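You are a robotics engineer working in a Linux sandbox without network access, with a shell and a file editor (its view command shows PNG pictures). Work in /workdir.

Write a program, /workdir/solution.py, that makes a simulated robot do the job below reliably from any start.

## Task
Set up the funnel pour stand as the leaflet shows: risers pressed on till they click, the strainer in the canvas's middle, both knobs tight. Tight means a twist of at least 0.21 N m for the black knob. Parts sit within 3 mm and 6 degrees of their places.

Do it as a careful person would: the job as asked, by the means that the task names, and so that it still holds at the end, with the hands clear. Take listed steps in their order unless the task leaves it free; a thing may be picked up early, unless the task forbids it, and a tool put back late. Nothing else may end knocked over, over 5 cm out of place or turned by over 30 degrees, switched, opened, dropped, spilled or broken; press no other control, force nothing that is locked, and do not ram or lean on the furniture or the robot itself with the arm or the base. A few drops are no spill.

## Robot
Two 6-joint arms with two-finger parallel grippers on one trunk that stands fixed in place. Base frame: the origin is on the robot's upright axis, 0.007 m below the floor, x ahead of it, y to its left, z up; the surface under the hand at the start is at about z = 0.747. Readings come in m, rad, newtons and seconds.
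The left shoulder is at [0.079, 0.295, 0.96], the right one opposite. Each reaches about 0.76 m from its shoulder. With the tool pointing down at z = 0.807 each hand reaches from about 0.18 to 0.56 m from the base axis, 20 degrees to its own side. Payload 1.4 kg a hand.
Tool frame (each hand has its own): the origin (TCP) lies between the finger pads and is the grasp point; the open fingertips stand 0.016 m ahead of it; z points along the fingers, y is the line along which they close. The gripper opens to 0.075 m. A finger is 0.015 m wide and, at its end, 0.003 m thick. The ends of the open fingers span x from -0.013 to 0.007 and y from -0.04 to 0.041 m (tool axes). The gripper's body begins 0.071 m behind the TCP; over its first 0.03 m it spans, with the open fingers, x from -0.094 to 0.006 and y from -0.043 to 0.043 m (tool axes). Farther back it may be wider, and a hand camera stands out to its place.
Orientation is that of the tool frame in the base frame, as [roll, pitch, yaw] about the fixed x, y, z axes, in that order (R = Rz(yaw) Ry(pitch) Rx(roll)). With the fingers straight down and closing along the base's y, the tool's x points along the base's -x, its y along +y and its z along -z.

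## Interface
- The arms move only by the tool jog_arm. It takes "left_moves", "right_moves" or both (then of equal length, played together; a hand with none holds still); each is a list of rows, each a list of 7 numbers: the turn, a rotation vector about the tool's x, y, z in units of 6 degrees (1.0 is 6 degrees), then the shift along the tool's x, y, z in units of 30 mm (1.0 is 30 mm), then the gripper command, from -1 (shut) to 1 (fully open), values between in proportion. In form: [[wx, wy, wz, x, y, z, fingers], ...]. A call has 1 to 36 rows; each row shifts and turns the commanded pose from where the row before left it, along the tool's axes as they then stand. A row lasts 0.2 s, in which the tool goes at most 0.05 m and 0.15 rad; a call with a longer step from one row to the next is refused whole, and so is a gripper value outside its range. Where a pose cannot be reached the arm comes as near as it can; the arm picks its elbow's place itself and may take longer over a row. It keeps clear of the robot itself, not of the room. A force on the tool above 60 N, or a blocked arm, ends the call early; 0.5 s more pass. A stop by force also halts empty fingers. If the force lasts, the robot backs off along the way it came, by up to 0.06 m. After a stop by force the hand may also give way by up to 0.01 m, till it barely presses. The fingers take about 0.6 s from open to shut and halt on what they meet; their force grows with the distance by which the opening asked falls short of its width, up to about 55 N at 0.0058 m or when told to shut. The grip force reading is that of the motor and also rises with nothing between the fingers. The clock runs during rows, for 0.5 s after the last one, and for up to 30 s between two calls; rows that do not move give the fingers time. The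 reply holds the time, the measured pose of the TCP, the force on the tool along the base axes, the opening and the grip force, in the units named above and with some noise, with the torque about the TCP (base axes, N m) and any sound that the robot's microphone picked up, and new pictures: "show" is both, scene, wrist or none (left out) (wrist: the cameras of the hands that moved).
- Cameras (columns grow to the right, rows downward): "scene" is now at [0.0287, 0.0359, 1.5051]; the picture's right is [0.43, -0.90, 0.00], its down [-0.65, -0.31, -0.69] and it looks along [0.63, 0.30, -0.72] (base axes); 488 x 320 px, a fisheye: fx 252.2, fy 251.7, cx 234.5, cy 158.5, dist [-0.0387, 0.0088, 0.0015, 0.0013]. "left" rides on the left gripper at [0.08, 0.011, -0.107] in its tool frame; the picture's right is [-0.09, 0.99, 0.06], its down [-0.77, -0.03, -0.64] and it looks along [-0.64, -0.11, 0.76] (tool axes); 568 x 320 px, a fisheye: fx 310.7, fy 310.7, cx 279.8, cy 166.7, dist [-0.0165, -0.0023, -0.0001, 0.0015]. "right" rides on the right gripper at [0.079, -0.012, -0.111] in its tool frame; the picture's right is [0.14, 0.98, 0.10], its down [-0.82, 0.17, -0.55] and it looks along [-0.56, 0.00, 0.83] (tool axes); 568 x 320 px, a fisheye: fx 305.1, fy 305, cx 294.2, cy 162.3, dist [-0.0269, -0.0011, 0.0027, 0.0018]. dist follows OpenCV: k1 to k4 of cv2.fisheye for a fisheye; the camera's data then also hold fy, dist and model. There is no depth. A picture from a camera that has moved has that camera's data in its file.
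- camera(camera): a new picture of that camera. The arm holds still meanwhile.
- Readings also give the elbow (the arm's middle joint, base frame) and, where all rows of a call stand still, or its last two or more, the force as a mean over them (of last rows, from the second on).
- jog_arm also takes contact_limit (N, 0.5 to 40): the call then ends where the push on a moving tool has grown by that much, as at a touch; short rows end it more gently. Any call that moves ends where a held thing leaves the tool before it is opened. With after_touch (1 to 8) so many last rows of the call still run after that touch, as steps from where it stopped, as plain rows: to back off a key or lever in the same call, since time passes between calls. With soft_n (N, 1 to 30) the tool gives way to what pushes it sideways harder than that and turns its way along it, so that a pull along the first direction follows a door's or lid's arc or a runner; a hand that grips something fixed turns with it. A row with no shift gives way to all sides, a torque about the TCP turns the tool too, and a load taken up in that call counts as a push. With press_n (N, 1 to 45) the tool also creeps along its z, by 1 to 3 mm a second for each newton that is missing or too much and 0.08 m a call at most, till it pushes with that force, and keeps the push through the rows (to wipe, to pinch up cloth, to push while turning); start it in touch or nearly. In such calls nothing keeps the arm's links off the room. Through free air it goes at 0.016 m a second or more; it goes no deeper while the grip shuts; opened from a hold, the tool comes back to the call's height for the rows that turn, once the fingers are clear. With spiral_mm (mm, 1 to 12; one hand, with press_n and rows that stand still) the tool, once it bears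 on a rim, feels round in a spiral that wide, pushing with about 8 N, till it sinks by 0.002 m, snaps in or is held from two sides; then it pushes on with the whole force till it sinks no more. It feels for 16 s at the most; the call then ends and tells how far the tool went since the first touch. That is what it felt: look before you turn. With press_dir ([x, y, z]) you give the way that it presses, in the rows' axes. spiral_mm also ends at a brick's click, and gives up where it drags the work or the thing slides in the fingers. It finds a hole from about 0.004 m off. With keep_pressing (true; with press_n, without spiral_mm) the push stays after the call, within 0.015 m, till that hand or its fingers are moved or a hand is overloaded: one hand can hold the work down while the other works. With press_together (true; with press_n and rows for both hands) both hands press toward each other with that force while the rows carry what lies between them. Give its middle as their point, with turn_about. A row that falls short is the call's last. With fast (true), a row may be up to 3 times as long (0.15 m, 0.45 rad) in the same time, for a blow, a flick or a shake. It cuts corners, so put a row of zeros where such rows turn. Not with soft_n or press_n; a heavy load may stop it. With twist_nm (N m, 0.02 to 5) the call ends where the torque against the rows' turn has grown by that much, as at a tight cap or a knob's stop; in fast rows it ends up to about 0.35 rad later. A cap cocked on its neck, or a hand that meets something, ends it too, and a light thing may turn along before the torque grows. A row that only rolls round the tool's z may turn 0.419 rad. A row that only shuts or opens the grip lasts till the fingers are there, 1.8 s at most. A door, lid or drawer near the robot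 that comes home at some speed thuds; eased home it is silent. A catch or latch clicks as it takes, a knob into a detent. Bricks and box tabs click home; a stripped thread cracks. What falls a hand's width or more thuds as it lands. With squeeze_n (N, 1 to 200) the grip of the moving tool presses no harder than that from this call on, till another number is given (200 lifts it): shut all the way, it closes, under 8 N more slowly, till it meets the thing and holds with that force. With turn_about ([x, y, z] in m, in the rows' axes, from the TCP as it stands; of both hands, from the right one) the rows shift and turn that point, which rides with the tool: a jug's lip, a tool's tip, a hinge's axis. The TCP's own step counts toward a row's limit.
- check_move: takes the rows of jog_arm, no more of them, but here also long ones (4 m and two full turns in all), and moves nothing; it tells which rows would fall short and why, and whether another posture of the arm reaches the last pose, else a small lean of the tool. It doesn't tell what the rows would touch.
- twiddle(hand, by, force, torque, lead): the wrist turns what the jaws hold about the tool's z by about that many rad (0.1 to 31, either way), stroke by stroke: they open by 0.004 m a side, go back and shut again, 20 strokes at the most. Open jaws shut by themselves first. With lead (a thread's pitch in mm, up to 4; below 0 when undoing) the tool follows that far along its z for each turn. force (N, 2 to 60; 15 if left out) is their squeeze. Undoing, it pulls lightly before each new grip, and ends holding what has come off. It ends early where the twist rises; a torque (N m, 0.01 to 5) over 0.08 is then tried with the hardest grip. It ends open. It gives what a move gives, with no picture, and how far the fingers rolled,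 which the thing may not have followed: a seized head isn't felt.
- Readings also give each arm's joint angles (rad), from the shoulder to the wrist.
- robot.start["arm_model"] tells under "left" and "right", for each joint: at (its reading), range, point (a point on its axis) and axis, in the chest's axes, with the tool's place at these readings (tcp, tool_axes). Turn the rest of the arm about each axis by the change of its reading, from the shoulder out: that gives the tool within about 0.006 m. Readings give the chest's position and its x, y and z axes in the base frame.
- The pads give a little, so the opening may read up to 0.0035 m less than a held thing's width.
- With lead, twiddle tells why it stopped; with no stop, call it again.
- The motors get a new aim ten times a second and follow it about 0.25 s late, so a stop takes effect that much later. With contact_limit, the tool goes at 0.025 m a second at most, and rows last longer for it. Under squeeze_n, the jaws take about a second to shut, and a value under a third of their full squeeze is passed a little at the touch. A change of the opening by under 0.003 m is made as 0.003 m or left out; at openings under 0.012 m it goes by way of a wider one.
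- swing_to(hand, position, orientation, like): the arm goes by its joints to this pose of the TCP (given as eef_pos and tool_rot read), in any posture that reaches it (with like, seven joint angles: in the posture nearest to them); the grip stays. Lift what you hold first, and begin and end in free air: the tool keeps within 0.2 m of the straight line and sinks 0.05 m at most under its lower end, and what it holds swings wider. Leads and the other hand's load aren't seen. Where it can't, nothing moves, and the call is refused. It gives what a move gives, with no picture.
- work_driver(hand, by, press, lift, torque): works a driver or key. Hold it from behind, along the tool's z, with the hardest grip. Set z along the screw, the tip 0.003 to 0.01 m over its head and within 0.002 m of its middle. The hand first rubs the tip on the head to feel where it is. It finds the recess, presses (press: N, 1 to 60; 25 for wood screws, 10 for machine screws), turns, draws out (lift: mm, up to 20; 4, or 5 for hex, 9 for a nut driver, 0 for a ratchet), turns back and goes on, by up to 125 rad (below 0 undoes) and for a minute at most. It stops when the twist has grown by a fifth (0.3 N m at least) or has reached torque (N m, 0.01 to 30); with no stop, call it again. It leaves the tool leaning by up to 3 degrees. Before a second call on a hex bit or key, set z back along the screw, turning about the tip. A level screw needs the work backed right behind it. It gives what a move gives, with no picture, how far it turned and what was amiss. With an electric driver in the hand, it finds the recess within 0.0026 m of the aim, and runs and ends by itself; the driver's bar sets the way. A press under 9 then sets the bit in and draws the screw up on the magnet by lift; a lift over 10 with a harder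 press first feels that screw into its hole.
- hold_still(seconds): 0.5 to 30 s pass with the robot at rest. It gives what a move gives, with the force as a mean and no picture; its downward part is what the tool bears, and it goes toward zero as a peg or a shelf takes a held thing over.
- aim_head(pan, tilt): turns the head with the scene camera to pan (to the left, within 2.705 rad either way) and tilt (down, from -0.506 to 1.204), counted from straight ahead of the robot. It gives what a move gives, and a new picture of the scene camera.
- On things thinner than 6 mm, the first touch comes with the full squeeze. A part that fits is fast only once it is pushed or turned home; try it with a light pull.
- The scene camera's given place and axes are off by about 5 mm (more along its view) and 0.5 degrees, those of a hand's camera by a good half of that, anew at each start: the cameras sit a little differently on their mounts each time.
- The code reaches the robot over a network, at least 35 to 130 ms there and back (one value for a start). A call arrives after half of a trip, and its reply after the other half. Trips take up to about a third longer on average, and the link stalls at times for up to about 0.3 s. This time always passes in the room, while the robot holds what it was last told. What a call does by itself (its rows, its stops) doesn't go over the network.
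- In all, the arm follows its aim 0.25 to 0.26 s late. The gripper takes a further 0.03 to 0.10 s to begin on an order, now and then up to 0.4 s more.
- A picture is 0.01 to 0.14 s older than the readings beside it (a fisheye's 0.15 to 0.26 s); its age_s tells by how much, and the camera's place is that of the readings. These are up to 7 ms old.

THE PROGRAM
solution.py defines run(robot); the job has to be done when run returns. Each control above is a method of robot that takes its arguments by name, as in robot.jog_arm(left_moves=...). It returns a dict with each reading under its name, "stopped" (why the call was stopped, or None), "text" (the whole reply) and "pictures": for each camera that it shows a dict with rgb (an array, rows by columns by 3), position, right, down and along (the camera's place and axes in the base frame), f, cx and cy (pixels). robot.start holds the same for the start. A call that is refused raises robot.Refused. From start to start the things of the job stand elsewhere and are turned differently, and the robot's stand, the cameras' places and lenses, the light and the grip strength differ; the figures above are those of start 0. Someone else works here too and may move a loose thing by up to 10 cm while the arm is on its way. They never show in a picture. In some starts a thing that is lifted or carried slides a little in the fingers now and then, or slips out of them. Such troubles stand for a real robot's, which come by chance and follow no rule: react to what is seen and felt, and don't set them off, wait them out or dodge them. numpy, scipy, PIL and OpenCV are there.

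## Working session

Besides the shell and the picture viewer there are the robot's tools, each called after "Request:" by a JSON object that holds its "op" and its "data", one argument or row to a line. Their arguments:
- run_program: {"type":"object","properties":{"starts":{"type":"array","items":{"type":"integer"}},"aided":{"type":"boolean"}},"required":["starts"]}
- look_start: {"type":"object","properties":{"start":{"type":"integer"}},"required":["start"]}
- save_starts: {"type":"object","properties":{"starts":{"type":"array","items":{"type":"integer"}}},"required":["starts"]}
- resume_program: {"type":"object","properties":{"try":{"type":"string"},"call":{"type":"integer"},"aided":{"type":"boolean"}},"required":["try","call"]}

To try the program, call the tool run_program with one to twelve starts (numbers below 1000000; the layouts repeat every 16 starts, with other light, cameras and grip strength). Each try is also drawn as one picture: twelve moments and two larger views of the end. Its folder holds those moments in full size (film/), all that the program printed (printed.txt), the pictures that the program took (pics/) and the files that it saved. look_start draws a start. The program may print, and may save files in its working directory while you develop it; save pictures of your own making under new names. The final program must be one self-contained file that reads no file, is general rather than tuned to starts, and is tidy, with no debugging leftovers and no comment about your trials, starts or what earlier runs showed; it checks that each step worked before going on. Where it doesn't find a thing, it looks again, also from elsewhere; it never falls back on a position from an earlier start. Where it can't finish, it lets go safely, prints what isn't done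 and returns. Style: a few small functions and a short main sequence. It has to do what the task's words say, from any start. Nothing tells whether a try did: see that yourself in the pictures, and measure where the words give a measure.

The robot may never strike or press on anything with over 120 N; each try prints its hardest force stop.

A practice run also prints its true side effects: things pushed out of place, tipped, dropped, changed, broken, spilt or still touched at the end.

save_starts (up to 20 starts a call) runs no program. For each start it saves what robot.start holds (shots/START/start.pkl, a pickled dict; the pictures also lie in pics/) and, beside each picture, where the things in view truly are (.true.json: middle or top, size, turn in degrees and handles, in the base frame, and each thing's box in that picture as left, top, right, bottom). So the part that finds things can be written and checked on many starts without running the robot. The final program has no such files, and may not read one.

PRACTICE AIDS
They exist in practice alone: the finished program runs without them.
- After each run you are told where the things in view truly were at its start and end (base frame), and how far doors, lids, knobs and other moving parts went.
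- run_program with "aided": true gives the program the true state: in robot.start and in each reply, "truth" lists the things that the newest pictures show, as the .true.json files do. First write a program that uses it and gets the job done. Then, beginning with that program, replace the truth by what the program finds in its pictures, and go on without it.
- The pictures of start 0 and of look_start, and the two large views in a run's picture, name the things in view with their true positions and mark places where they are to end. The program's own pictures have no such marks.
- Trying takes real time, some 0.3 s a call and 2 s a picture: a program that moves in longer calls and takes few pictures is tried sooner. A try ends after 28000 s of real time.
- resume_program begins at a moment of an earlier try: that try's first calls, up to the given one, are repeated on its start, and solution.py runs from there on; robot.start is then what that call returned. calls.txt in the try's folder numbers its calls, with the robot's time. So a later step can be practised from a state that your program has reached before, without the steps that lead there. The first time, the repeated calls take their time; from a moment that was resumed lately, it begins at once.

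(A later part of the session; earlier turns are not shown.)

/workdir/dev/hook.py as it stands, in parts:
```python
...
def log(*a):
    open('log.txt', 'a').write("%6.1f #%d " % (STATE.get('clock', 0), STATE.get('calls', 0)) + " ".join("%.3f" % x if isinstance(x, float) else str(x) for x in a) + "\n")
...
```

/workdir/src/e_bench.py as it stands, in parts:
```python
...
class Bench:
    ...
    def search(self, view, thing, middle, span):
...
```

```bash
cd /workdir && cat src/c_models.py && cat dev/build.sh dev/full.py dev/L.sh dev/R.sh
```

```text
# ---------------------------------------------------------------- the robot's shape and joints

FINGER_OUTLINE = np.array([(6.0, 23.1, -63), (8.2, 22.3, -52.7), (7.6, 6.35, -12.9), (7.4, 1.8, 13.4),
                           (5.5, 0.05, 16.85), (-7.15, -0.45, 13.3), (-41.7, 1.2, -27.4)])
FINGER_TIP = np.array([(7, 0, 16), (7, 2, 16), (-7, 0, 15), (-7, 2, 15), (7, 2, -65), (7, 14, -65), (-74, 2, -65)])
FINGER_ROOT = np.array([(7.5, 1, -12), (7.5, 6, -12), (8, 23, -53), (8, 23, -70), (8, 3, -70), (-40, 3, -70)])
FINGERS = {side: Shape([piece * [1, side, 1] for piece in (FINGER_TIP, FINGER_ROOT)]) for side in (1, -1)}
SLIDE = Shape([box((-94, -18), 58, (-90, -60)), box((-20, 8), (-60, 0), (-80, -61))])
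LINKS = [Shape([box((-100, -20), 40, (-30, 270))], step=1000), Shape([box((-80, 36), 38, (-36, 110))], step=1000),
         Shape([box((-80, -8), 36, (-200, -80)), box((0, 100), 30, (-136, -95))], step=1000)]

# Balls (x, y, z, radius) that fill the moving parts, for keeping clear of things.
FINGER_BALLS = MM * np.array([(5, 1, 14, 2), (-5, 1, 13, 2), (3.5, 1, 4, 3.5), (-11, 1, 4, 3.5), (2, 2, -8, 5),
                              (-10, 2, -8, 5), (-20, 2, -8, 5), (0, 5, -22, 7), (-16, 4, -22, 6), (-31, 3, -22, 6),
                              (-2, 8, -38, 10), (-24, 7, -38, 9), (-44, 4, -38, 8), (-4, 12, -56, 12),
                              (-30, 11, -56, 11), (-58, 9, -56, 10), (-84, 6, -66, 10)])
HAND_BALLS = MM * np.array([(x, y, -80, 15) for x in (-79, -44, -9) for y in (-31, 0, 31)]
                           + [(x, y, -70, 10) for x in (-84, -56, -28, -2) for y in (-49, 49)]
                           + [(-44, 0, z, 31) for z in (-110, -140, -170)]
                           + [(20, 0, -105, 14), (50, 0, -110, 14), (84, -12, -118, 16), (84, 12, -118, 16)])
WRIST_BALLS = MM * np.array([(0, 0, 0, 36), (-20, 0, 40, 34), (-45, 0, 74, 34)])
FOREARM_BALLS = MM * np.array([(-60, 0, z, 33) for z in (60, 110, 160, 205)])
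TRUNK = Shape([box(172, 430, (700, 856))] + [lathe((85, 850), (85, 990), x=60, y=y, sides=12) for y in (-300, 300)], step=1000)

JOINT_LOW = np.array([-2.583, -1.535, 0.3, -1.535, 0.035, -2.059])
JOINT_HIGH = np.array([3.019, 2.059, 3.054, 1.535, 3.106, 2.059])
UPRIGHT, DOWN = np.eye(4), turn(np.pi * Y)


def hand_blockers(tool, width):
    return [(SLIDE, tool)] + [(FINGERS[side], tool @ shift(side * width / 2 * Y)) for side in FINGERS]


def finger_outline(width):
    return Shape([], [((FINGER_OUTLINE + width / MM / 2 * Y) * [1, side, 1], X) for side in (1, -1)], step=2)


def links(side, q):
    """The poses of forearm, wrist and tool at joint angles q, for the right (side 1) or left (-1) arm."""
    q = np.moveaxis(q, -1, 0)
    shoulder = shift(0.06, -0.3 * side, 0.96) @ spin(Z, side * q[0]) @ shift(0.02 * X) @ spin(Y, q[1])
    forearm = shoulder @ shift(0.264 * Z) @ spin(Y, q[2])
    wrist = forearm @ shift(-0.06, 0, 0.245) @ spin(Y, q[3])
    roll = wrist @ shift(0.074 * Z) @ spin(X, side * (q[4] - np.pi / 2)) @ spin(Z, side * q[5])
    return forearm, wrist, roll @ shift(0.044, 0, 0.1663)


def joint_angles(side, tool):
    """The inverse of links. A pose out of reach gives an elbow angle below its limit."""
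    R = tool[..., :3, :3]
    x, y, z = np.moveaxis(tool[..., :3, 3] - R @ [0.044, 0, 0.1663] - [0.06, -0.3 * side, 0.96], -1, 0)
    bearing = np.arctan2(y, x)
    R = spin(Z, -bearing)[..., :3, :3] @ R
    pitch = np.arctan2(R[..., 0, 2], R[..., 2, 2]) % (2 * np.pi)
    yaw, roll = -np.arcsin(R[..., 1, 2].clip(-1, 1)), np.arctan2(R[..., 1, 0], R[..., 1, 1])
    out, up = np.hypot(x, y) - 0.02 - 0.074 * np.sin(pitch), z - 0.074 * np.cos(pitch)
    upper, fore = 0.264, np.hypot(0.06, 0.245)
    bend = np.arccos(((out ** 2 + up ** 2 - upper ** 2 - fore ** 2) / (2 * upper * fore)).clip(-1, 1))
    shoulder = np.arctan2(out, up) - np.arctan2(fore * np.sin(bend), upper + fore * np.cos(bend))
    elbow = bend + np.arctan2(0.06, 0.245)
    return np.stack([side * bearing, shoulder, elbow, pitch - shoulder - elbow, np.pi / 2 + side * yaw, side * roll], -1)


def strain(q):
    """A cost that grows as joints near their limits."""
    room = np.minimum(q - JOINT_LOW, JOINT_HIGH - q)
    return np.where(room.min(axis=-1) > 0.05, np.maximum([0.25, 0.25, 0.7, 0.25, 0.25, 0.25] - room, 0) ** 2 @ [40, 40, 14, 40, 40, 40], np.inf)


# ---------------------------------------------------------------- the kit

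def grips(points, tilts, depth, leans=(0,)):
    """Tool poses in a part's frame that close along its y on a point, depth ahead of the TCP."""
    return np.array([shift(np.array(point) * MM) @ spin(X, lean * DEG) @ spin(Y, tilt * DEG) @ DOWN @ shift(-depth * MM * Z)
                     for point in points for lean in leans for tilt in tilts])


def lying(tilt, height, middle):
    """A resting pose: the part's axis tilted, with the point at `middle` along it at `height`."""
    return shift(height * MM * Z) @ spin(Y, tilt * DEG) @ shift(-middle * MM * Z)


def prised(dip):
    """The pose of a canvas in shut fingers that dip, against a level one that prises them apart."""
    tip = np.array([CANVAS_BITE - 75, 0, 17]) * MM
    return shift(tip) @ spin(Y, dip) @ shift(-tip - (CANVAS_BITE * np.sin(dip) + 17 * (np.cos(dip) - 1)) / 2 * MM * Z)


class Kind:
    """What is known of a sort of thing. `sides` counts its equal turns about its own z."""

    def __init__(self, shape, sides, rests=(UPRIGHT,), grips=None, squeeze=200):
        self.shape, self.sides, self.grips, self.squeeze = shape, sides, grips, squeeze
        self.spare, self.weight, self.foot = 0.016, 0.0, np.zeros(3)
        self.play = np.array([2 * MM, 0.7 * MM, 2 * MM, 0.015, 0.06, 0.015])
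        self.spins = self.turns = spin(Z, np.arange(sides) * 2 * np.pi / sides)
        self.rests, self.steady, self.drops, self.swivels = rests, rests[:1], self.spins, [0]
        self.body = self.detail = shape

    def width(self, grips):
        return np.ptp(apply(inv(grips), self.shape.corners)[..., 1], axis=-1)


ROUND = 24
PAN_FLOOR, POST_LENGTH, SPAN, PEG = 8.5, 126.0, 125.0, 42.0
PAN_FITTINGS = ([box((s * SPAN - 17, s * SPAN + 17), 17, (PAN_FLOOR, 34)) for s in (-1, 1)]
                + [lathe((4.05, PAN_FLOOR), (4.05, 18.2), x=a * PEG, y=b * PEG, sides=12) for a in (-1, 1) for b in (-1, 1)]
                + [box(60, (-95.4, -90.3), (11.6, 20))])
SOCKET_MOUTHS = [hole(14.55, 34, x=s * SPAN, sides=4) for s in (-1, 1)]
PAN_RIM = np.vstack([lathe((10, 0), (12, 17), (11, 19), x=a * 142.3, y=b * 82.8, sides=16) for a in (-1, 1) for b in (-1, 1)])
PAN_DETAIL = Shape(PAN_FITTINGS, SOCKET_MOUTHS, step=3)
PAN_BODY = Shape([*PAN_FITTINGS, box(155, 95, (0, PAN_FLOOR))]
                 + [box(*span, (0, 20)) * [s, s, 1] for s in (-1, 1) for span in ((155, (89, 95)), ((149, 155), 95))])
PAN = Kind(Shape(PAN_FITTINGS, SOCKET_MOUTHS, [PAN_RIM], step=8), 1)
STAND = Kind(Shape([box(100, 30, (0, 4)), box(100, 22, (4, 36))], [hole(10, 36, x=x) for x in (-70, 0, 70)], step=8, bold=2), 2)
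LEAFLET = Kind(Shape([np.array([(x, y, z) for y in (-210, 210) for x, z in ((-67, 0), (67, 265), (67, 0))], float)], step=12), 1)
REST = Kind(Shape([box(35, 35, (0, 50))], step=6), 4)
TRESTLE = Kind(Shape([box(84, 6, (0, 14))] + [box((x - 6, x + 6), 30, (0, 14)) for x in (-90, 90)], step=8), 2)

RISER = Kind(Shape([lathe((15, 0), (15, 30)), lathe((6.7, 30), (6.7, 36.5), (3.8, 39))], [hole(4.5, 0, -Z)]), ROUND,
             [lying(90, 15, 19.5), UPRIGHT], np.concatenate([grips([(0, 0, 18)], np.arange(-135, 136, 7.5), 7),
                                                   shift(19.5 * MM * Z) @ spin(X, [-np.pi / 2, np.pi / 2]) @ shift(-8 * MM * Z)]))
KNOB = Kind(Shape([lathe((15.8, 5), (15.8, 16), sides=8), lathe((9, 0), (9, 5))], [hole(4.1, 16), hole(4.1, 0, -Z)]), 8,
            [UPRIGHT], grips([(0, 0, 11.5)], np.arange(-67.5, 46, 7.5), 9.5), 30)
STRAINER = Kind(Shape([lathe((18.6, 0), (25.8, 24.5))]), ROUND,
                [UPRIGHT], grips([(0, 0, 24)], np.arange(-60, 53, 7.5), 5), 7)
FUNNEL = Kind(Shape([lathe((3.8, 0), (8.9, 16), (8.9, 25)), lathe((12.4, 25), (12.4, 27), (23, 51), (23, 66))]), ROUND,
              [UPRIGHT, lying(71, 14.3, 33), lying(180, 33, 33)], grips([(0, 0, 58)], np.arange(-120, 121, 7.5), 4), 12)
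POST = Kind(Shape([box(9.6, 9.6, (0, POST_LENGTH)), lathe((3.7, POST_LENGTH), (3.6, 142), sides=12)], step=6), 4,
            [lying(90, 10, 71)], np.concatenate([grips([(0, 0, 65), (0, 0, 90), (0, 0, 112)], np.arange(-130, 131, 5), 10.5),
                                              grips([(0, 0, 20), (0, 0, 40)], (-115, -90, -65, 65, 90, 115), 10.5)]))
BRIDGE = Kind(Shape([box(145, 17.8, (0, 10))], [hole(4.5, 10, x=x) for x in (-SPAN, SPAN)]
                    + [hole(9.6, 10, x=x) for x in (-56, 0, 56)], step=8, bold=3), 2,
              [shift(14 * MM * Z)], grips([(-66, 0, 6)], np.arange(-45, 46, 7.5), 11, (0, -10, 10)))
CANVAS_BITE = 23  # by which the fingertips reach over the canvas's edge; any deeper, they would wedge its rest in the frame
CANVAS_EDGE = [shift((CANVAS_BITE - 91) * MM, y * MM, 8.5 * MM) @ spin(Z, yaw * DEG) @ spin(Y, np.pi / 2) @ spin(Z, roll * DEG)
               for y in (-10, 0, 10) for yaw in range(-30, 31, 15) for roll in (-90, 90)]
CANVAS = Kind(Shape([box(75, 75, (0, 17))], step=8), 4, [shift(36 * MM * Z)], np.array(CANVAS_EDGE), 30)
CANVAS.spins = np.array([side @ prised(dip * DEG) for side in CANVAS.spins for dip in (15, 20, 25, 30, 35)])
CANVAS.spare, BRIDGE.foot = 0.028, -SPAN * MM * X
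RISER.drops = np.array([side @ shift(abs(tilt) * 0.25 * MM * Z) @ spin(Y, tilt * DEG)
                        for side in RISER.spins for tilt in (0, -15, 15, -22.5, 22.5)])
PAN.body, PAN.detail = PAN_BODY, PAN_DETAIL
POST.weight, BRIDGE.weight, CANVAS.weight = 1.2, 0.6, 0.6
POST.play = BRIDGE.play = POST.play * [0.6, 0.5, 0.6, 0.5, 0.1, 0.5]
POST.swivels = BRIDGE.swivels = CANVAS.swivels = np.arange(-9, 10, 3) * DEG
RISER.steady, FUNNEL.steady, BRIDGE.steady, CANVAS.steady = RISER.rests, FUNNEL.rests[1:2], [], []

# Colours: the lowest and highest redness, yellowness and brightness against the table.
WHITE, BLACK = ((-0.1, -0.1, -0.5), (0.16, 0.24, 2)), ((-0.1, -0.15, -3), (0.16, 0.2, -0.5))
YELLOW, WOOD = ((0.05, 0.8, -0.6), (0.4, 4, 2)), ((0.1, 0.2, -1.0), (0.6, 1.4, 0.5))
PINK, PURPLE = ((0.45, -0.2, -0.5), (1.1, 0.3, 1)), ((0.45, -1.2, -3), (2.0, -0.05, -0.3))
TEAL = (-2.5, -1.2, -3), (-0.5, -0.1, 0.2)
KIT = [("leaflet", LEAFLET, WHITE), ("drip pan", PAN, WHITE), ("canvas", CANVAS, WHITE), ("bridge", BRIDGE, WOOD),
       ("funnel stand", STAND, WOOD), ("strainer", STRAINER, PINK), ("purple funnel", FUNNEL, PURPLE),
       ("teal funnel", FUNNEL, TEAL), *[("riser", RISER, YELLOW)] * 4, *[("post", POST, WHITE)] * 2,
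       ("white funnel", FUNNEL, WHITE), *[("knob", KNOB, BLACK)] * 2]
#!/bin/bash
# build.sh eN [023/14:368 ...]
cd /workdir; cat src/[a-y]_*.py dev/hook.py dev/$1.py > solution.py; shift
python3 - "$@" >> solution.py <<'PY'
import sys,re
S=[]
for a in sys.argv[1:]:
    run,call=a.split(':');run='runs/'+run.replace('/','_start')
    clock=float(re.search(r'([\d.]+) #%s SNAP'%call,open(run+'/log.txt').read()).group(1))
    S.append((clock,int(call),open(f'{run}/snap{call}.pkl','rb').read()))
print('SNAPS =',S)
PY
python3 dev/check.py
STATE['until'] = 4600
run = wrap(run)
#!/bin/bash
# L.sh run/start pattern [tail]
grep -E "$2" /workdir/runs/${1/\//_start}/log.txt | cut -c8- | tr -s ' ' | sed 's/array//g; s/\[ /[/g' | cut -c1-${4:-190} | tail -${3:-40}
#!/bin/bash
# R.sh run/start from to [exclude-regex] [width]
awk -v a=$2 -v b=$3 '{n=substr($2,2)+0} n>=a && n<=b' /workdir/runs/${1/\//_start}/log.txt | grep -vE "${4:-trim|review}" | grep -vE "> [a-z_]+ (stops|hardest press of base, trunk or arm) so far: [0-9]+( N)?$" | cut -c8- | tr -s ' ' | sed 's/array//g; s/\[ /[/g; s/; the commanded pose is now the measured one//' | cut -c1-${5:-190}
```

```bash
cd /workdir && dev/L.sh 055/11 "stroke|regrip|pull|felt|arc|tight" 75 190
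```

```text
#230 felt [0. 0. 0.] [-0.5 0.1 0.5 1.4 9. 2.7] TRUE [42.3 42.8 9.5] tilt 1 yaw -49 ERR [-0.6 -0.8 -0.5]
#319 felt [0. 0. 0.] [0. 0.2 0.7 0.4 6.6 -1.3] TRUE [-41.8 43.2 9.5] tilt 1 yaw 17 ERR [-0. -1.1 -0.3]
#443 felt [0. 0. 0.] [-0.4 0.4 0.2 -15.1 2.6 0.8] TRUE [40.9 -41.2 9.5] tilt 0 yaw 9 ERR [0.8 -0.1 -0.8]
#527 felt [0. 0. 0.] [-0.2 0.2 1.1 -9.9 23.4 1. ] TRUE [-42.2 -40.8 9.5] tilt 2 yaw -129 ERR [0.5 -0.7 0.1]
#766 felt [0 0 0] [-1.7 -1.9 -1.5 -17.4 26.3 8.2] TRUE [127.2 0.3 8. ] tilt 3 yaw 0 ERR [-2.1 -1. -1.1]
#823 felt [0 0 0] [0.7 -1.4 -1.7 -6.6 -9.1 3.8] TRUE [-125.1 0.6 8. ] tilt 1 yaw 180 ERR [0.2 -1.4 -1.2]
#871 felt [0. 0. 0.] [-0.4 0.9 11. -33.3 -23.4 2. ] TRUE [0.2 3. 149. ] tilt 2 yaw 180 ERR [-0.1 -1.9 3.6]
#889 felt [0. 0. 0.] [-0.1 2. -3.8 -29.6 -36.2 -0.4] TRUE [0.2 4. 134. ] tilt 2 yaw 180 ERR [0.1 -1.6 2.2]
#934 arc 13 [0. 0. 0. 0. 0.8 inf inf inf inf inf inf inf inf 0.6 0. 0. ]
#955 felt [0. 0. 0.] [-0.8 0.8 5.2 -16.9 -7.2 3.3] TRUE [124.1 -0.5 149. ] tilt 1 yaw 0 ERR [0. 1.5 0.7]
#960 pull 13.664 0.123 0.541 TRUE [123.9 -4.5 163. ] tilt 1 yaw -136 ERR [1.5 2.2 1.3] TRUE [-0.2 -3. 141. ] tilt 3 yaw 179 ERR [0.2 3. -6.5]
#969 stroke [0.09, 0.09, 0.07] 0.029 TRUE [122. -2.4 148. ] tilt 1 yaw 90 ERR [2. 2.9 2.7]
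#978 stroke [0.07, 0.12, 0.15, 0.09] 0.029 TRUE [123. -3.4 149. ] tilt 1 yaw -46 ERR [1.7 4. 1.6]
#987 stroke [0.09, 0.1, 0.13, 0.1] 0.029 TRUE [123. -3.4 147. ] tilt 1 yaw 179 ERR [2. 4.7 4. ]
#998 stroke [0.1, 0.09, 0.17, 0.14] 0.029 TRUE [123. -3.4 147. ] tilt 1 yaw 44 ERR [2. 3. 3.5]
#1006 stroke [0.14, 0.11, 0.12, 0.11] 0.029 TRUE [124. -3.5 146. ] tilt 1 yaw -90 ERR [1.3 3.5 5.5]
#1014 stroke [0.11, 0.13, 0.14, 0.09] 0.029 TRUE [124. -3.5 146. ] tilt 1 yaw 134 ERR [1. 3.4 3.8]
#1023 stroke [0.09, 0.11, 0.08, 0.12] 0.029 TRUE [124. -3.5 145. ] tilt 1 yaw 0 ERR [1.3 3.5 4.5]
#1031 stroke [0.12, 0.12, 0.11, 0.14] 0.029 TRUE [122. -2.4 145. ] tilt 1 yaw -135 ERR [1.5 3.2 2.2]
#1040 stroke [0.14, 0.14, 0.13, 0.14] 0.029 TRUE [124. -3.5 145. ] tilt 1 yaw 89 ERR [1.6 3.9 2.2]
#1051 stroke [0.14, 0.13, 0.17, 0.1] 0.029 TRUE [123. -2.4 144. ] tilt 1 yaw -46 ERR [1.5 2.3 3.6]
#1069 stroke [0.14, 0.12, 0.11, 0.14] 0.029 TRUE [122. -2.4 147. ] tilt 1 yaw 179 ERR [2.8 4.4 0.1]
#1086 stroke [0.21, 0.29, 0.44, 0.62] 0.029 TRUE [124. -3.5 147. ] tilt 1 yaw 47 ERR [2.6 4.9 1.1]
```

```bash
cd /workdir && dev/R.sh 055/11 1080 1200 "trim|review" 200 | head -60; cat dev/rd.py
```

```text
#1086 stroke [0.21, 0.29, 0.44, 0.62] 0.029 TRUE [124. -3.5 147. ] tilt 1 yaw 47 ERR [2.6 4.9 1.1]
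#1094 > jog_arm stopped in row 3 (right hand): the held thing left the tool
#1103 > jog_arm stopped in row 5 (right hand): the held thing left the tool
#1112 > jog_arm stopped in row 5 (right hand): the held thing left the tool
#1122 > jog_arm stopped in row 5 (right hand): the held thing left the tool
#1130 > jog_arm stopped in row 5 (right hand): the held thing left the tool
#1140 > jog_arm stopped in row 6 (right hand): the held thing left the tool
#1149 > jog_arm stopped in row 5 (right hand): the held thing left the tool
#1156 > jog_arm stopped in row 5 (right hand): the held thing left the tool
#1164 > jog_arm stopped in row 5 (right hand): the held thing left the tool
#1170 > jog_arm stopped in row 2 (right hand): the held thing left the tool
#1179 > jog_arm stopped in row 5 (right hand): the held thing left the tool
#1188 stand 0.471 0.471 [1.3 2.1 1.6 5.8 6.6 -5.9] False
#1188 cpu 162 MB 198
exec(open('/workdir/dev/vz.py').read())
import sys
np.set_printoptions(precision=1,suppress=True,linewidth=200)
L=entries(sys.argv[1]);h=sys.argv[2];a,b=map(int,sys.argv[3:5])
for e in L:
    r=e['r']
    if a<=e['i']<=b and h+'_eef_pos' in r:
        T=[(np.array(t['centre'])*1000,t['yaw'],t['tilt']) for t in r.get('truth') or [] if len(sys.argv)>5 and sys.argv[5] in t['name'] and norm(np.array(t['centre'])-r[h+'_eef_pos'])<.1]
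        print(e['i'],e['n'][:5],'t%.1f'%r['clock'],np.array(r[h+'_eef_pos'])*1000,'F',np.array(r[h+'_wrist_force']),'M',r[h+'_moment'],'w',r[h+'_gripper_width'],r[h+'_gripper_force'],*T[:1])
```

```bash
cd /workdir && python3 dev/rd.py 055_start11 right 1042 1115 knob 2>&1 | cut -c1-200
```

```text
1042 jog_a t1895.0 [407.5 -23.9 899.1] F [-8.8 -5.3 -3. ] M [-0.03, -0.06, -0.06] w 0.0544 0.1 (array([406., -18., 883.]), 2.0, 0)
1043 swing t1895.9 [407.4 -23.9 899.4] F [-1.5  0.  -0.2] M [-0.01, 0.01, -0.02] w 0.0544 0.1 (array([406., -18., 883.]), 2.0, 0)
1044 jog_a t1897.3 [407.6 -23.8 898.9] F [-2.3 -2.3  1.6] M [-0.06, -0.04, -0.05] w 0.0544 0.1 (array([406., -18., 883.]), 2.0, 0)
1045 jog_a t1898.8 [405.3 -24.8 891.9] F [-6.5 -4.2 -2.1] M [-0.04, -0.11, 0.08] w 0.0544 0.2 (array([406., -18., 883.]), 2.0, 0)
1046 jog_a t1900.4 [405.2 -23.7 893.1] F [ 0.9  0.4 -2.8] M [-0.01, 0.0, 0.02] w 0.0544 0.1 (array([406., -18., 883.]), 2.0, 0)
1047 jog_a t1901.8 [407.6 -24.4 897.6] F [ 2.1  1.2 -3.3] M [0.0, 0.04, 0.01] w 0.0544 0.1 (array([406., -18., 883.]), 2.0, 0)
1048 jog_a t1903.8 [406.8 -24.  897.1] F [-3.1 -1.7  0.2] M [-0.01, 0.02, 0.01] w 0.029 28.9 (array([405., -18., 883.]), 2.0, 0)
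1049 jog_a t1906.7 [406.8 -24.1 897. ] F [7.5 4.9 0.8] M [0.02, 0.11, 0.13] w 0.0288 28.7 (array([405., -17., 883.]), -42.0, 1)
1050 jog_a t1909.5 [405.5 -22.3 896.2] F [-4.9 -4.7 -0.7] M [0.05, 0.04, 0.17] w 0.0288 28.1 (array([405., -17., 883.]), -88.0, 1)
1051 jog_a t1912.1 [405.  -21.  896.3] F [-8.5 -8.5  0.5] M [0.15, 0.06, 0.1] w 0.0288 28.2 (array([405., -16., 883.]), -133.0, 1)
1052 jog_a t1913.3 [405.1 -21.1 896.6] F [-4.8 -2.9 -1.7] M [0.08, 0.0, 0.01] w 0.0548 0.0 (array([406., -18., 883.]), -133.0, 0)
1053 jog_a t1918.4 [408.6 -22.2 898.3] F [-6.8 -5.  -1.9] M [-0.05, -0.11, -0.07] w 0.0548 0.1 (array([406., -18., 883.]), -133.0, 0)
1054 swing t1919.3 [408.3 -22.3 898.5] F [0.1 0.  0.1] M [0.01, 0.0, -0.01] w 0.0548 0.2 (array([406., -18., 883.]), -133.0, 0)
1055 jog_a t1920.7 [407.1 -22.2 897.6] F [-4.  -3.8  0.2] M [-0.04, -0.07, -0.03] w 0.0548 0.0 (array([406., -18., 883.]), -133.0, 0)
1056 jog_a t1922.2 [405.6 -23.3 893.1] F [-4.3 -2.1  1.5] M [-0.05, -0.1, -0.08] w 0.0548 0.0 (array([406., -18., 883.]), -133.0, 0)
1057 jog_a t1924.2 [405.8 -23.  893.5] F [-2.3 -0.8  0.6] M [0.0, -0.03, 0.03] w 0.0288 27.8 (array([405., -18., 883.]), -132.0, 1)
1058 jog_a t1926.0 [405.8 -22.8 893.8] F [9.5 6.5 1.1] M [0.0, 0.15, 0.08] w 0.0288 27.8 (array([405., -18., 883.]), -144.0, 1)
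1059 jog_a t1927.7 [405.8 -23.2 893.9] F [ 9.5  6.6 -0.2] M [0.01, 0.12, 0.11] w 0.0288 28.4 (array([404., -18., 883.]), -155.0, 1)
1060 jog_a t1929.3 [406.  -23.2 896.4] F [10.2  5.7 -0.9] M [0.02, 0.12, 0.12] w 0.0288 28.0 (array([404., -18., 886.]), -167.0, 1)
1061 jog_a t1930.9 [406.1 -23.2 896.5] F [ 8.7  6.8 -0.1] M [0.03, 0.12, 0.1] w 0.0288 28.3 (array([404., -17., 886.]), -178.0, 1)
1062 jog_a t1932.5 [406.  -23.1 896.8] F [10.1  7.5  0. ] M [0.06, 0.13, 0.15] w 0.0288 28.1 (array([403., -17., 886.]), 171.0, 1)
1063 jog_a t1934.2 [405.5 -21.4 896.9] F [10.7  7.2 -0.5] M [0.07, 0.16, 0.13] w 0.0288 27.8 (array([404., -17., 886.]), 160.0, 1)
1064 jog_a t1935.8 [405.3 -21.1 896.9] F [8.4 6.3 0.5] M [0.06, 0.1, 0.1] w 0.0288 28.1 (array([403., -16., 887.]), 148.0, 2)
1065 jog_a t1937.8 [405.3 -20.7 896.3] F [-9.  -7.1 -2.5] M [0.17, 0.03, 0.13] w 0.0288 28.0 (array([404., -16., 886.]), 138.0, 2)
1066 jog_a t1939.5 [405.6 -20.8 896.2] F [-8.1 -8.  -2.6] M [0.16, -0.02, 0.14] w 0.0288 27.7 (array([404., -16., 886.]), 126.0, 2)
1067 jog_a t1941.1 [406.1 -20.2 895.4] F [-8.3 -7.8 -2.7] M [0.15, 0.0, 0.12] w 0.0288 27.9 (array([404., -15., 886.]), 115.0, 2)
1068 jog_a t1942.7 [406.  -20.2 895.6] F [-8.3 -7.6 -3.6] M [0.16, 0.01, 0.11] w 0.0288 28.4 (array([404., -15., 886.]), 103.0, 2)
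1069 jog_a t1944.3 [406.2 -20.1 895.7] F [-8.7 -7.4 -3.4] M [0.17, -0.02, 0.14] w 0.0288 28.3 (array([405., -15., 886.]), 92.0, 1)
1070 jog_a t1946.0 [406.6 -20.2 895.7] F [-0.6 -1.  -1.1] M [0.03, -0.02, 0.05] w 0.0548 0.0 (array([406., -18., 882.]), 93.0, 0)
1071 jog_a t1951.2 [407.5 -21.6 899.5] F [-9.5 -5.9 -1.7] M [-0.06, -0.1, -0.08] w 0.0548 0.2 (array([406., -18., 882.]), 93.0, 0)
1072 swing t1952.1 [407.2 -21.7 899.7] F [-1.  -0.7  0.3] M [0.01, -0.01, 0.0] w 0.0548 0.1 (array([406., -18., 882.]), 93.0, 0)
1073 jog_a t1953.5 [405.5 -22.7 894.1] F [-7.  -4.5 -0.8] M [0.05, -0.02, 0.01] w 0.0548 0.1 (array([406., -18., 882.]), 93.0, 0)
1074 jog_a t1955.5 [405.4 -22.6 894.5] F [-1.1 -1.9  0.6] M [0.01, 0.04, -0.05] w 0.0288 27.0 (array([405., -18., 882.]), 93.0, 0)
1075 jog_a t1957.3 [406.5 -24.  895. ] F [8.6 8.1 1.1] M [-0.02, 0.13, 0.11] w 0.0288 27.6 (array([404., -19., 883.]), 82.0, 1)
1076 jog_a t1959.0 [406.7 -24.4 895. ] F [9.6 7.  1.7] M [0.02, 0.12, 0.1] w 0.0288 26.7 (array([404., -19., 883.]), 70.0, 1)
1077 jog_a t1960.6 [406.8 -24.3 895. ] F [ 8.1  6.4 -0.8] M [0.08, 0.15, 0.14] w 0.0288 27.2 (array([404., -19., 883.]), 59.0, 1)
1078 jog_a t1962.2 [406.6 -24.8 895.2] F [9.2 6.4 0.4] M [0.06, 0.16, 0.11] w 0.0288 27.1 (array([404., -19., 883.]), 47.0, 1)
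1079 jog_a t1964.1 [405.1 -21.7 895.4] F [8.3 6.  0.2] M [0.08, 0.18, 0.14] w 0.0288 26.7 (array([403., -18., 883.]), 37.0, 1)
1080 jog_a t1965.7 [404.6 -22.1 895.6] F [ 9.3  6.8 -0.3] M [0.05, 0.21, 0.13] w 0.0288 27.4 (array([403., -18., 883.]), 25.0, 2)
1081 jog_a t1967.7 [404.9 -20.9 895.4] F [-8.7 -7.7 -0.6] M [0.23, 0.02, 0.09] w 0.0288 27.2 (array([403., -17., 884.]), 14.0, 2)
1082 jog_a t1969.6 [404.7 -21.7 895.3] F [0.2 0.  2.3] M [0.37, 0.02, 0.14] w 0.0288 27.0 (array([403., -17., 884.]), 3.0, 2)
1083 jog_a t1971.4 [404.9 -21.2 896.6] F [-6.2 -5.6 -1.7] M [0.38, 0.05, 0.21] w 0.0288 26.7 (array([403., -16., 885.]), -8.0, 2)
1084 jog_a t1973.0 [405.1 -21.4 897.1] F [-3.3 -4.8  0.3] M [0.38, 0.07, 0.29] w 0.0288 27.2 (array([403., -16., 886.]), -19.0, 2)
1085 jog_a t1974.7 [405.9 -21.6 896.6] F [-8.1 -9.4 -1.2] M [0.32, -0.01, 0.44] w 0.0288 26.4 (array([404., -16., 886.]), -30.0, 1)
1086 jog_a t1976.3 [405.8 -21.8 896.7] F [-5.1 -6.5 -0.7] M [0.37, -0.02, 0.62] w 0.0288 27.3 (array([404., -17., 886.]), -40.0, 1)
1087 jog_a t1977.5 [405.9 -21.9 897.1] F [ 0.1 -0.4 -0.5] M [0.01, 0.04, 0.0] w 0.0548 0.1 (array([406., -18., 882.]), -38.0, 0)
1088 jog_a t1982.8 [407.6 -21.3 898.1] F [-7.4 -3.9 -1.9] M [-0.05, -0.07, -0.04] w 0.0548 0.2 (array([406., -18., 882.]), -38.0, 0)
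1089 swing t1983.6 [407.2 -21.  898.3] F [-0.7 -0.6 -1. ] M [-0.01, 0.02, -0.02] w 0.0548 0.1 (array([406., -18., 882.]), -38.0, 0)
1090 jog_a t1985.0 [407.3 -22.9 895.8] F [-6.2 -4.5 -0.3] M [0.03, -0.02, 0.0] w 0.0548 0.1 (array([406., -18., 882.]), -38.0, 0)
1091 jog_a t1987.1 [407.1 -23.3 896. ] F [ 0.  -0.6  0.4] M [0.01, 0.03, -0.03] w 0.0292 28.0 (array([406., -18., 882.]), -38.0, 0)
1092 jog_a t1988.9 [406.4 -23.6 896.4] F [7.7 6.1 1.8] M [0.02, 0.06, 0.58] w 0.0296 30.4 (array([405., -18., 882.]), -41.0, 1)
1093 jog_a t1991.2 [409.7 -18.2 897.2] F [8.  7.7 1.3] M [-0.02, 0.11, 0.2] w 0.0226 25.9 (array([408., -25., 882.]), -39.0, 3)
1094 jog_a t1993.2 [411.7 -12.4 898.4] F [ 1.1  0.1 -0.2] M [0.01, 0.02, -0.01] w 0.0 44.5 (array([410., -26., 882.]), -39.0, 4)
1095 swing t1994.0 [411.4 -11.9 898.3] F [-2.1 -0.2 -0.6] M [-0.02, 0.0, 0.03] w 0.0 44.7 (array([410., -26., 882.]), -39.0, 4)
1096 jog_a t1995.5 [410.7 -11.4 898.3] F [-3.8 -2.  -1.6] M [-0.02, 0.01, 0.02] w 0.0552 0.1 (array([410., -26., 882.]), -39.0, 4)
1097 jog_a t2003.3 [406.2 -22.2 897.7] F [-9.  -6.6 -2.7] M [0.01, -0.06, -0.1] w 0.0552 0.0 (array([404., -26., 882.]), -39.0, 4)
1098 jog_a t2004.1 [406.1 -22.2 898. ] F [-8.4 -6.6 -1.7] M [-0.04, -0.08, -0.04] w 0.0552 0.1 (array([404., -26., 882.]), -39.0, 4)
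1099 swing t2005.0 [406.1 -22.2 898.2] F [-1.5 -0.8 -0.2] M [-0.01, -0.02, -0.03] w 0.0552 0.0 (array([404., -26., 882.]), -39.0, 4)
1100 jog_a t2006.4 [406.  -22.2 895.3] F [-5.8 -5.2 -0.5] M [-0.01, -0.03, 0.08] w 0.0552 0.0 (array([404., -26., 882.]), -39.0, 4)
1101 jog_a t2008.6 [404.6 -22.7 895.8] F [1.3 0.1 0.4] M [0.0, 0.08, 0.03] w 0.0288 28.3 (array([408., -26., 883.]), -39.0, 4)
1102 jog_a t2010.5 [408.6 -19.8 896.5] F [9.2 7.6 1.2] M [-0.06, -0.01, -0.06] w 0.0236 25.0 (array([409., -26., 883.]), -38.0, 4)
1103 jog_a t2013.0 [410.9 -11.9 897.5] F [ 0.7 -0.6 -0.1] M [0.02, 0.02, 0.03] w 0.0 45.1 (array([410., -26., 882.]), -39.0, 4)
1104 swing t2013.9 [410.5 -11.  897.3] F [ 0.5 -0.4 -0.2] M [0.0, -0.03, 0.03] w 0.0 44.7 (array([410., -26., 882.]), -39.0, 4)
1105 jog_a t2015.3 [410.3 -10.7 897.4] F [-2.6 -1.  -1.4] M [0.02, 0.02, 0.02] w 0.055 0.1 (array([410., -26., 882.]), -39.0, 4)
1106 jog_a t2023.4 [406.5 -21.3 898.4] F [-8.8 -5.9 -2.1] M [-0.06, -0.1, -0.04] w 0.055 0.1 (array([404., -26., 883.]), -39.0, 4)
1107 jog_a t2024.4 [406.2 -21.2 898.4] F [-10.2  -7.8  -3.4] M [-0.03, -0.06, -0.05] w 0.055 0.2 (array([404., -26., 883.]), -39.0, 4)
1108 swing t2025.2 [406.4 -21.6 898.6] F [-0.8  0.  -0.1] M [0.05, -0.01, -0.01] w 0.055 0.0 (array([404., -26., 883.]), -39.0, 4)
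1109 jog_a t2026.7 [406.5 -22.2 896.9] F [-3.3 -1.7  0.4] M [0.1, 0.02, -0.04] w 0.055 0.0 (array([404., -26., 883.]), -39.0, 4)
1110 jog_a t2028.7 [405.5 -23.  897.5] F [2.8 1.4 0.6] M [-0.03, 0.04, 0.02] w 0.0288 27.8 (array([409., -26., 883.]), -39.0, 4)
1111 jog_a t2030.5 [409.3 -19.9 897.6] F [7.5 7.5 0.8] M [-0.04, -0.03, -0.02] w 0.0232 26.7 (array([410., -26., 882.]), -38.0, 4)
1112 jog_a t2033.1 [411.4 -12.2 898.3] F [ 1.1  1.1 -0.1] M [0.01, 0.0, -0.01] w 0.0 45.1 (array([411., -26., 882.]), -39.0, 4)
1113 swing t2033.9 [410.7 -11.5 898.6] F [-1.1 -0.4  0.2] M [-0.02, -0.01, 0.04] w 0.0 44.9 (array([411., -26., 883.]), -39.0, 4)
1114 jog_a t2035.3 [410.5 -11.2 898.7] F [-2.2 -1.4 -1.6] M [0.04, 0.02, 0.0] w 0.0554 0.1 (array([411., -26., 883.]), -39.0, 4)
1115 jog_a t2043.2 [406.5 -21.2 898.1] F [-9.7 -6.9 -1.5] M [-0.07, -0.05, -0.05] w 0.0554 0.0 (array([405., -26., 883.]), -39.0, 4)
```

```bash
cd /workdir && grep -h " tight " runs/0[3-5]*_start*/log.txt | cut -c8- | tr -s ' ' | sed 's/TRUE.*//' | sort -u | cut -c1-110; echo; python3 - <<'E'
import re,glob
for f in sorted(glob.glob('/workdir/runs/05*_start*/log.txt')):
    out=[]
    for l in open(f):
        m=re.search(r'#(\d+) +stroke \[([^\]]*)\]',l)
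        if m:
            v=[float(x) for x in m.group(2).split(',')]
            if max(v)>0.26: out.append((m.group(1),v))
    if out: print(f[14:-8],out[:6])
E
```

```text
#1003 tight 144 0.110 [0.1, 0.16, 0.15, 0.22, 0.43, 0.62] 
#1149 tight 4.500 0.110 [0.12, 0.14, 0.14, 0.25, 0.47, 0.66] 
#1171 tight 4.469 0.130 [0.13, 0.12, 0.14, 0.15, 0.32, 0.5] 
#1206 tight 144 0.120 [0.17, 0.16, 0.18, 0.25, 0.27, 0.46] 
#1229 tight 4.469 0.110 [0.14, 0.14, 0.13, 0.13, 0.29, 0.49] 
#1332 tight 4.875 0.140 [0.17, 0.32, 0.38, 0.44, 0.58, 0.77] 
#1357 tight 5.156 0.150 [0.38, 0.33, 0.37, 0.35, 0.39, 0.73] 
#1364 tight 4.844 0.160 [0.17, 0.22, 0.2, 0.15, 0.27, 0.5] 
#1384 tight 151 0.170 [0.18, 0.19, 0.24, 0.22, 0.41, 0.57] 
#1395 tight 151 0.120 [0.11, 0.15, 0.11, 0.14, 0.27, 0.49] 
#1414 tight 4.500 0.110 [0.1, 0.14, 0.13, 0.29, 0.45, 0.69] 
#1433 tight 148 0.130 [0.11, 0.13, 0.13, 0.16, 0.36, 0.52] 
#1451 tight 151 0.150 [0.19, 0.22, 0.2, 0.24, 0.35, 0.56] 
#1485 tight 4.750 0.130 [0.11, 0.12, 0.14, 0.28, 0.45, 0.62] 
#1505 tight 4.719 0.140 [0.13, 0.18, 0.17, 0.18, 0.32, 0.54] 
#1507 tight 4.719 0.120 [0.09, 0.16, 0.18, 0.16, 0.31, 0.53] 
#1525 tight 4.625 0.125 [0.12, 0.12, 0.16, 0.31, 0.42, 0.65] 
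#1590 tight 4.625 0.140 [0.21, 0.19, 0.32, 0.44, 0.64, 0.75] 
#1602 tight 152 0.150 [0.16, 0.16, 0.25, 0.25, 0.45, 0.65] 
#1649 tight 4.625 0.120 [0.15, 0.18, 0.15, 0.25, 0.47, 0.64] 
#1697 tight 152 0.150 [0.15, 0.17, 0.18, 0.22, 0.39, 0.63] 
#1723 tight 4.500 0.120 [0.15, 0.16, 0.24, 0.33, 0.45, 0.66] 
#1766 tight 153 0.120 [0.25, 0.24, 0.31, 0.34, 0.41, 0.87] 
#1901 tight 4.625 0.120 [0.07, 0.08, 0.13, 0.16, 0.34, 0.51] 
#1915 tight 143 0.120 [0.11, 0.11, 0.16, 0.16, 0.26, 0.46] 
#2176 tight 151 0.160 [0.18, 0.14, 0.19, 0.15, 0.27, 0.51] 
#508 tight 144 0.120 [0.11, 0.13, 0.14, 0.21, 0.4, 0.64] 
#741 tight 144 0.100 [0.1, 0.15, 0.13, 0.22, 0.36, 0.55] 
#900 tight 147 0.150 [0.14, 0.13, 0.15, 0.26, 0.31, 0.49] 
#926 tight 148 0.130 [0.13, 0.13, 0.19, 0.27, 0.43, 0.63] 
#946 tight 143 0.120 [0.13, 0.15, 0.18, 0.22, 0.4, 0.63] 
#968 tight 4.500 0.120 [0.14, 0.1, 0.16, 0.2, 0.46, 0.62] 
#979 tight 144 0.130 [0.14, 0.2, 0.23, 0.31, 0.43, 0.66] 
#989 tight 152 0.130 [0.15, 0.12, 0.14, 0.2, 0.41, 0.63] 

055_start11 [('1086', [0.21, 0.29, 0.44, 0.62])]
055_start12 [('1327', [0.34, 0.35, 0.49, 0.62]), ('1337', [0.27, 0.28, 0.37, 0.38]), ('1348', [0.33, 0.37, 0.35, 0.39])]
055_start8 [('1322', [0.14, 0.18, 0.17, 0.32])]
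```

```bash
cd /workdir && python3 dev/rd.py 055_start12 right 1314 1358 knob 2>&1 | cut -c1-200 | sed 's/array//; s/jog_a //' | awk 'NR>4' ; python3 dev/rd.py 055_start12 left 1357 1357 knob
```

```text
1318 t2244.5 [ 163.5 -542.2 1000.7] F [ 0.2  0.7 -0.9] M [-0.01, -0.05, 0.0] w 0.075 0.3
1319 swing t2245.2 [ 163.5 -542.2 1000.7] F [-0.2 -0.7 -0.2] M [-0.02, 0.03, 0.02] w 0.075 0.3
1320 t2246.7 [ 163.5 -542.2 1000.7] F [-0.4  0.9 -0.6] M [-0.01, 0.02, 0.01] w 0.075 0.1
1321 t2248.1 [ 163.5 -542.2 1000.7] F [-0.2  0.7  0.2] M [0.04, -0.03, 0.02] w 0.075 0.1
1322 t2249.6 [ 163.5 -542.2 1000.7] F [-0.2  0.6 -0.3] M [0.02, 0.0, 0.02] w 0.075 0.1
1323 t2251.5 [ 163.5 -542.2 1000.7] F [0.1 0.3 0.2] M [0.02, -0.01, 0.05] w 0.075 0.1
1324 t2253.3 [ 163.5 -542.2 1000.7] F [0.  0.4 0.4] M [0.01, 0.03, 0.02] w 0.075 0.0
1325 t2255.0 [ 163.5 -542.2 1000.7] F [-0.6 -0.2 -1. ] M [0.03, -0.02, 0.04] w 0.075 0.2
1326 t2256.9 [ 163.5 -542.2 1000.7] F [-0.3 -0.4 -0.2] M [-0.01, -0.01, 0.02] w 0.075 0.0
1327 t2259.0 [ 163.5 -542.2 1000.7] F [ 0.7 -0.5 -0.8] M [0.03, -0.04, 0.02] w 0.075 0.1
1328 t2260.2 [ 163.5 -542.2 1000.7] F [0.  0.4 0.1] M [0.0, 0.0, -0.02] w 0.075 0.0
1329 t2263.0 [ 163.5 -542.2 1000.7] F [ 0.8  0.  -0.6] M [0.0, -0.03, 0.0] w 0.075 0.1
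1330 swing t2263.8 [ 163.5 -542.2 1000.7] F [0.6 1.2 0. ] M [-0.03, -0.02, -0.01] w 0.075 0.1
1331 t2265.2 [ 163.5 -542.2 1000.7] F [0.  0.5 0.4] M [-0.02, -0.03, -0.01] w 0.075 0.0
1332 t2266.6 [ 163.5 -542.2 1000.7] F [ 0.3  0.  -0.6] M [-0.03, 0.01, 0.01] w 0.075 0.0
1333 t2268.6 [ 163.5 -542.2 1000.7] F [-1.1 -0.1 -0.3] M [-0.01, -0.03, 0.02] w 0.075 0.0
1334 t2270.4 [ 163.5 -542.2 1000.7] F [0.3 0.5 0.1] M [0.02, -0.01, 0.04] w 0.075 0.0
1335 t2272.0 [ 163.5 -542.2 1000.7] F [ 0.1 -0.4  0.2] M [-0.01, -0.05, 0.03] w 0.075 0.0
1336 t2273.7 [ 163.5 -542.2 1000.7] F [0.2 0.4 0.2] M [0.0, 0.01, 0.0] w 0.075 0.0
1337 t2275.9 [ 163.5 -542.2 1000.7] F [-1.3  0.   0.4] M [0.01, -0.01, 0.0] w 0.075 0.1
1338 t2277.1 [ 163.5 -542.2 1000.7] F [ 0.6  0.7 -1.6] M [0.02, -0.02, -0.02] w 0.075 0.1
1339 t2279.8 [ 163.5 -542.2 1000.7] F [-0.4  0.5  0.1] M [0.01, -0.01, 0.02] w 0.075 0.1
1340 swing t2280.6 [ 163.5 -542.2 1000.7] F [-0.7  0.4  0.1] M [0.01, -0.04, -0.02] w 0.075 0.0
1341 t2282.0 [ 163.5 -542.2 1000.7] F [ 0.8 -0.5 -1.1] M [0.0, -0.03, 0.03] w 0.075 0.0
1342 t2283.4 [ 163.5 -542.2 1000.7] F [0.8 0.1 0.6] M [-0.05, -0.01, 0.01] w 0.075 0.1
1343 t2284.7 [ 163.5 -542.2 1000.7] F [-0.6  0.3 -0.2] M [0.01, -0.03, -0.01] w 0.075 0.2
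1344 t2286.7 [ 163.5 -542.2 1000.7] F [-0.6  0.7 -0.3] M [0.01, -0.01, 0.05] w 0.075 0.0
1345 t2288.5 [ 163.5 -542.2 1000.7] F [ 0.2 -0.3  0.1] M [0.0, -0.01, 0.02] w 0.075 0.0
1346 t2290.1 [ 163.5 -542.2 1000.7] F [-0.6  0.1  0. ] M [0.03, -0.03, 0.01] w 0.075 0.1
1347 t2291.8 [ 163.5 -542.2 1000.7] F [0.6 0.  0.2] M [0.01, -0.02, 0.03] w 0.075 0.0
1348 t2294.2 [ 163.5 -542.2 1000.7] F [-0.4  0.2  0. ] M [0.01, -0.02, 0.01] w 0.075 0.0
1349 t2295.3 [ 163.5 -542.2 1000.7] F [ 0.2  0.9 -0.1] M [0.03, -0.01, 0.01] w 0.075 0.3
1350 t2298.1 [ 163.5 -542.2 1000.7] F [-0.2  0.5 -0.6] M [-0.01, 0.01, 0.02] w 0.075 0.0
1351 swing t2298.9 [ 163.5 -542.2 1000.7] F [-0.4  0.1 -1.1] M [-0.02, -0.01, 0.0] w 0.075 0.1
1352 t2300.3 [ 163.5 -542.2 1000.7] F [-1.1  1.1 -0.3] M [0.01, 0.0, 0.0] w 0.075 0.0
1353 t2301.7 [ 163.5 -542.2 1000.7] F [-0.1 -1.2 -0.2] M [0.01, 0.01, 0.01] w 0.075 0.0
1354 t2303.0 [ 163.5 -542.2 1000.7] F [-0.4  0.3 -0.5] M [0.0, -0.02, 0.0] w 0.075 0.1
1355 t2304.8 [ 163.5 -542.2 1000.7] F [ 1.4  1.1 -1.2] M [-0.02, 0.0, -0.01] w 0.075 0.0
1356 t2306.8 [ 163.5 -542.2 1000.7] F [ 0.4 -0.1 -0.3] M [-0.02, -0.02, -0.03] w 0.075 0.1
1357 t2308.5 [ 163.5 -542.2 1000.7] F [-0.5  0.2  0.2] M [-0.04, -0.03, 0.0] w 0.075 0.0
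1358 t2309.9 [ 163.5 -542.2 1000.7] F [0.1 0.1 0. ] M [-0.02, 0.0, 0.0] w 0.075 0.1
1357 jog_a t2308.5 [555.3  53.9 914.9] F [ 6.5 -6.8  0.5] M [0.11, 0.1, 0.73] w 0.0304 31.0 (array([555.,  56., 899.]), -19.0, 0)
```

```bash
cd /workdir && python3 dev/rd.py 055_start12 left 1322 1358 knob 2>&1 | grep -v "w 0.05" | cut -c1-200 | sed 's/array//; s/jog_a //'; dev/L.sh 055/12 " arc " 4
```

```text
1323 t2251.5 [554.5  51.7 917. ] F [ 6.6 -3.8  1.9] M [0.03, 0.04, -0.06] w 0.0306 27.3 (([555.,  55., 899.]), 99.0, 0)
1324 t2253.3 [555.8  53.9 917.9] F [ 9.5 -6.8  1.9] M [0.02, 0.09, 0.34] w 0.0305 27.2 (([555.,  56., 899.]), 89.0, 0)
1325 t2255.0 [557.5  53.5 917.6] F [11.8 -8.1  2.7] M [0.05, 0.13, 0.35] w 0.029 26.2 (([555.,  56., 899.]), 87.0, 0)
1326 t2256.9 [558.1  53.2 916. ] F [-6.8  0.7 -0.4] M [-0.07, -0.06, 0.49] w 0.0289 25.3 (([555.,  56., 899.]), 78.0, 0)
1327 t2259.0 [558.5  53.3 915.6] F [-12.4   4.   -0.3] M [-0.03, -0.07, 0.62] w 0.0288 27.8 (([555.,  56., 899.]), 69.0, 0)
1333 t2268.6 [551.5  51.3 913.6] F [-0.7  1.2  1. ] M [0.12, 0.04, -0.01] w 0.0295 26.5 (([555.,  56., 899.]), 70.0, 0)
1334 t2270.4 [553.   54.4 913.9] F [ 5.1 -3.3 -0.2] M [0.05, 0.07, 0.27] w 0.0295 26.4 (([555.,  56., 899.]), 60.0, 0)
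1335 t2272.0 [554.4  55.  914.3] F [12.9 -8.   2. ] M [0.07, 0.09, 0.28] w 0.0295 26.4 (([555.,  56., 899.]), 48.0, 0)
1336 t2273.7 [554.8  55.8 915.5] F [-2.5  0.  -6.4] M [-0.01, -0.08, 0.37] w 0.0295 26.8 (([555.,  56., 900.]), 38.0, 0)
1337 t2275.9 [557.1  56.1 913.8] F [-10.9   3.1  -0.2] M [0.06, -0.09, 0.38] w 0.0295 26.5 (([556.,  56., 901.]), 26.0, 0)
1344 t2286.7 [552.3  51.8 913.4] F [-4.7  3.1 -0.2] M [0.06, 0.0, -0.02] w 0.0298 26.3 (([555.,  56., 899.]), 27.0, 0)
1345 t2288.5 [554.3  54.  914.2] F [12.1 -7.7  2.1] M [0.01, 0.11, 0.33] w 0.0298 26.5 (([555.,  56., 899.]), 17.0, 0)
1346 t2290.1 [555.6  54.7 914.3] F [12.7 -8.1  0.9] M [0.05, 0.06, 0.37] w 0.0298 25.7 (([555.,  56., 899.]), 4.0, 0)
1347 t2291.8 [555.8  55.2 914.7] F [ 0.  -1.  -4.1] M [0.07, -0.07, 0.35] w 0.0298 25.9 (([554.,  56., 899.]), -6.0, 0)
1348 t2294.2 [557.   55.3 912.3] F [-13.7   3.6  -0.4] M [0.03, -0.11, 0.39] w 0.0298 26.5 (([555.,  56., 899.]), -18.0, 0)
1356 t2306.8 [553.7  52.2 914.1] F [-5.5  4.6 -0.2] M [-0.06, -0.06, 0.03] w 0.0298 27.7 (([555.,  55., 899.]), -17.0, 0)
1357 t2308.5 [555.3  53.9 914.9] F [ 6.5 -6.8  0.5] M [0.11, 0.1, 0.73] w 0.0304 31.0 (([555.,  56., 899.]), -19.0, 0)
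1358 t2309.9 [554.4  52.4 913.9] F [-0.1  0.2 -0.1] M [0.1, 0.0, 0.15] w 0.0304 31.0 (([555.,  56., 899.]), -18.0, 0)
#985 arc 5 [2.2 0.8 1.4 inf inf inf inf inf inf inf inf inf inf inf inf inf]
#1384 arc 9 [0.8 0.8 0.8 0.8 1.5 inf inf inf inf inf inf inf inf inf inf 0.6]
```

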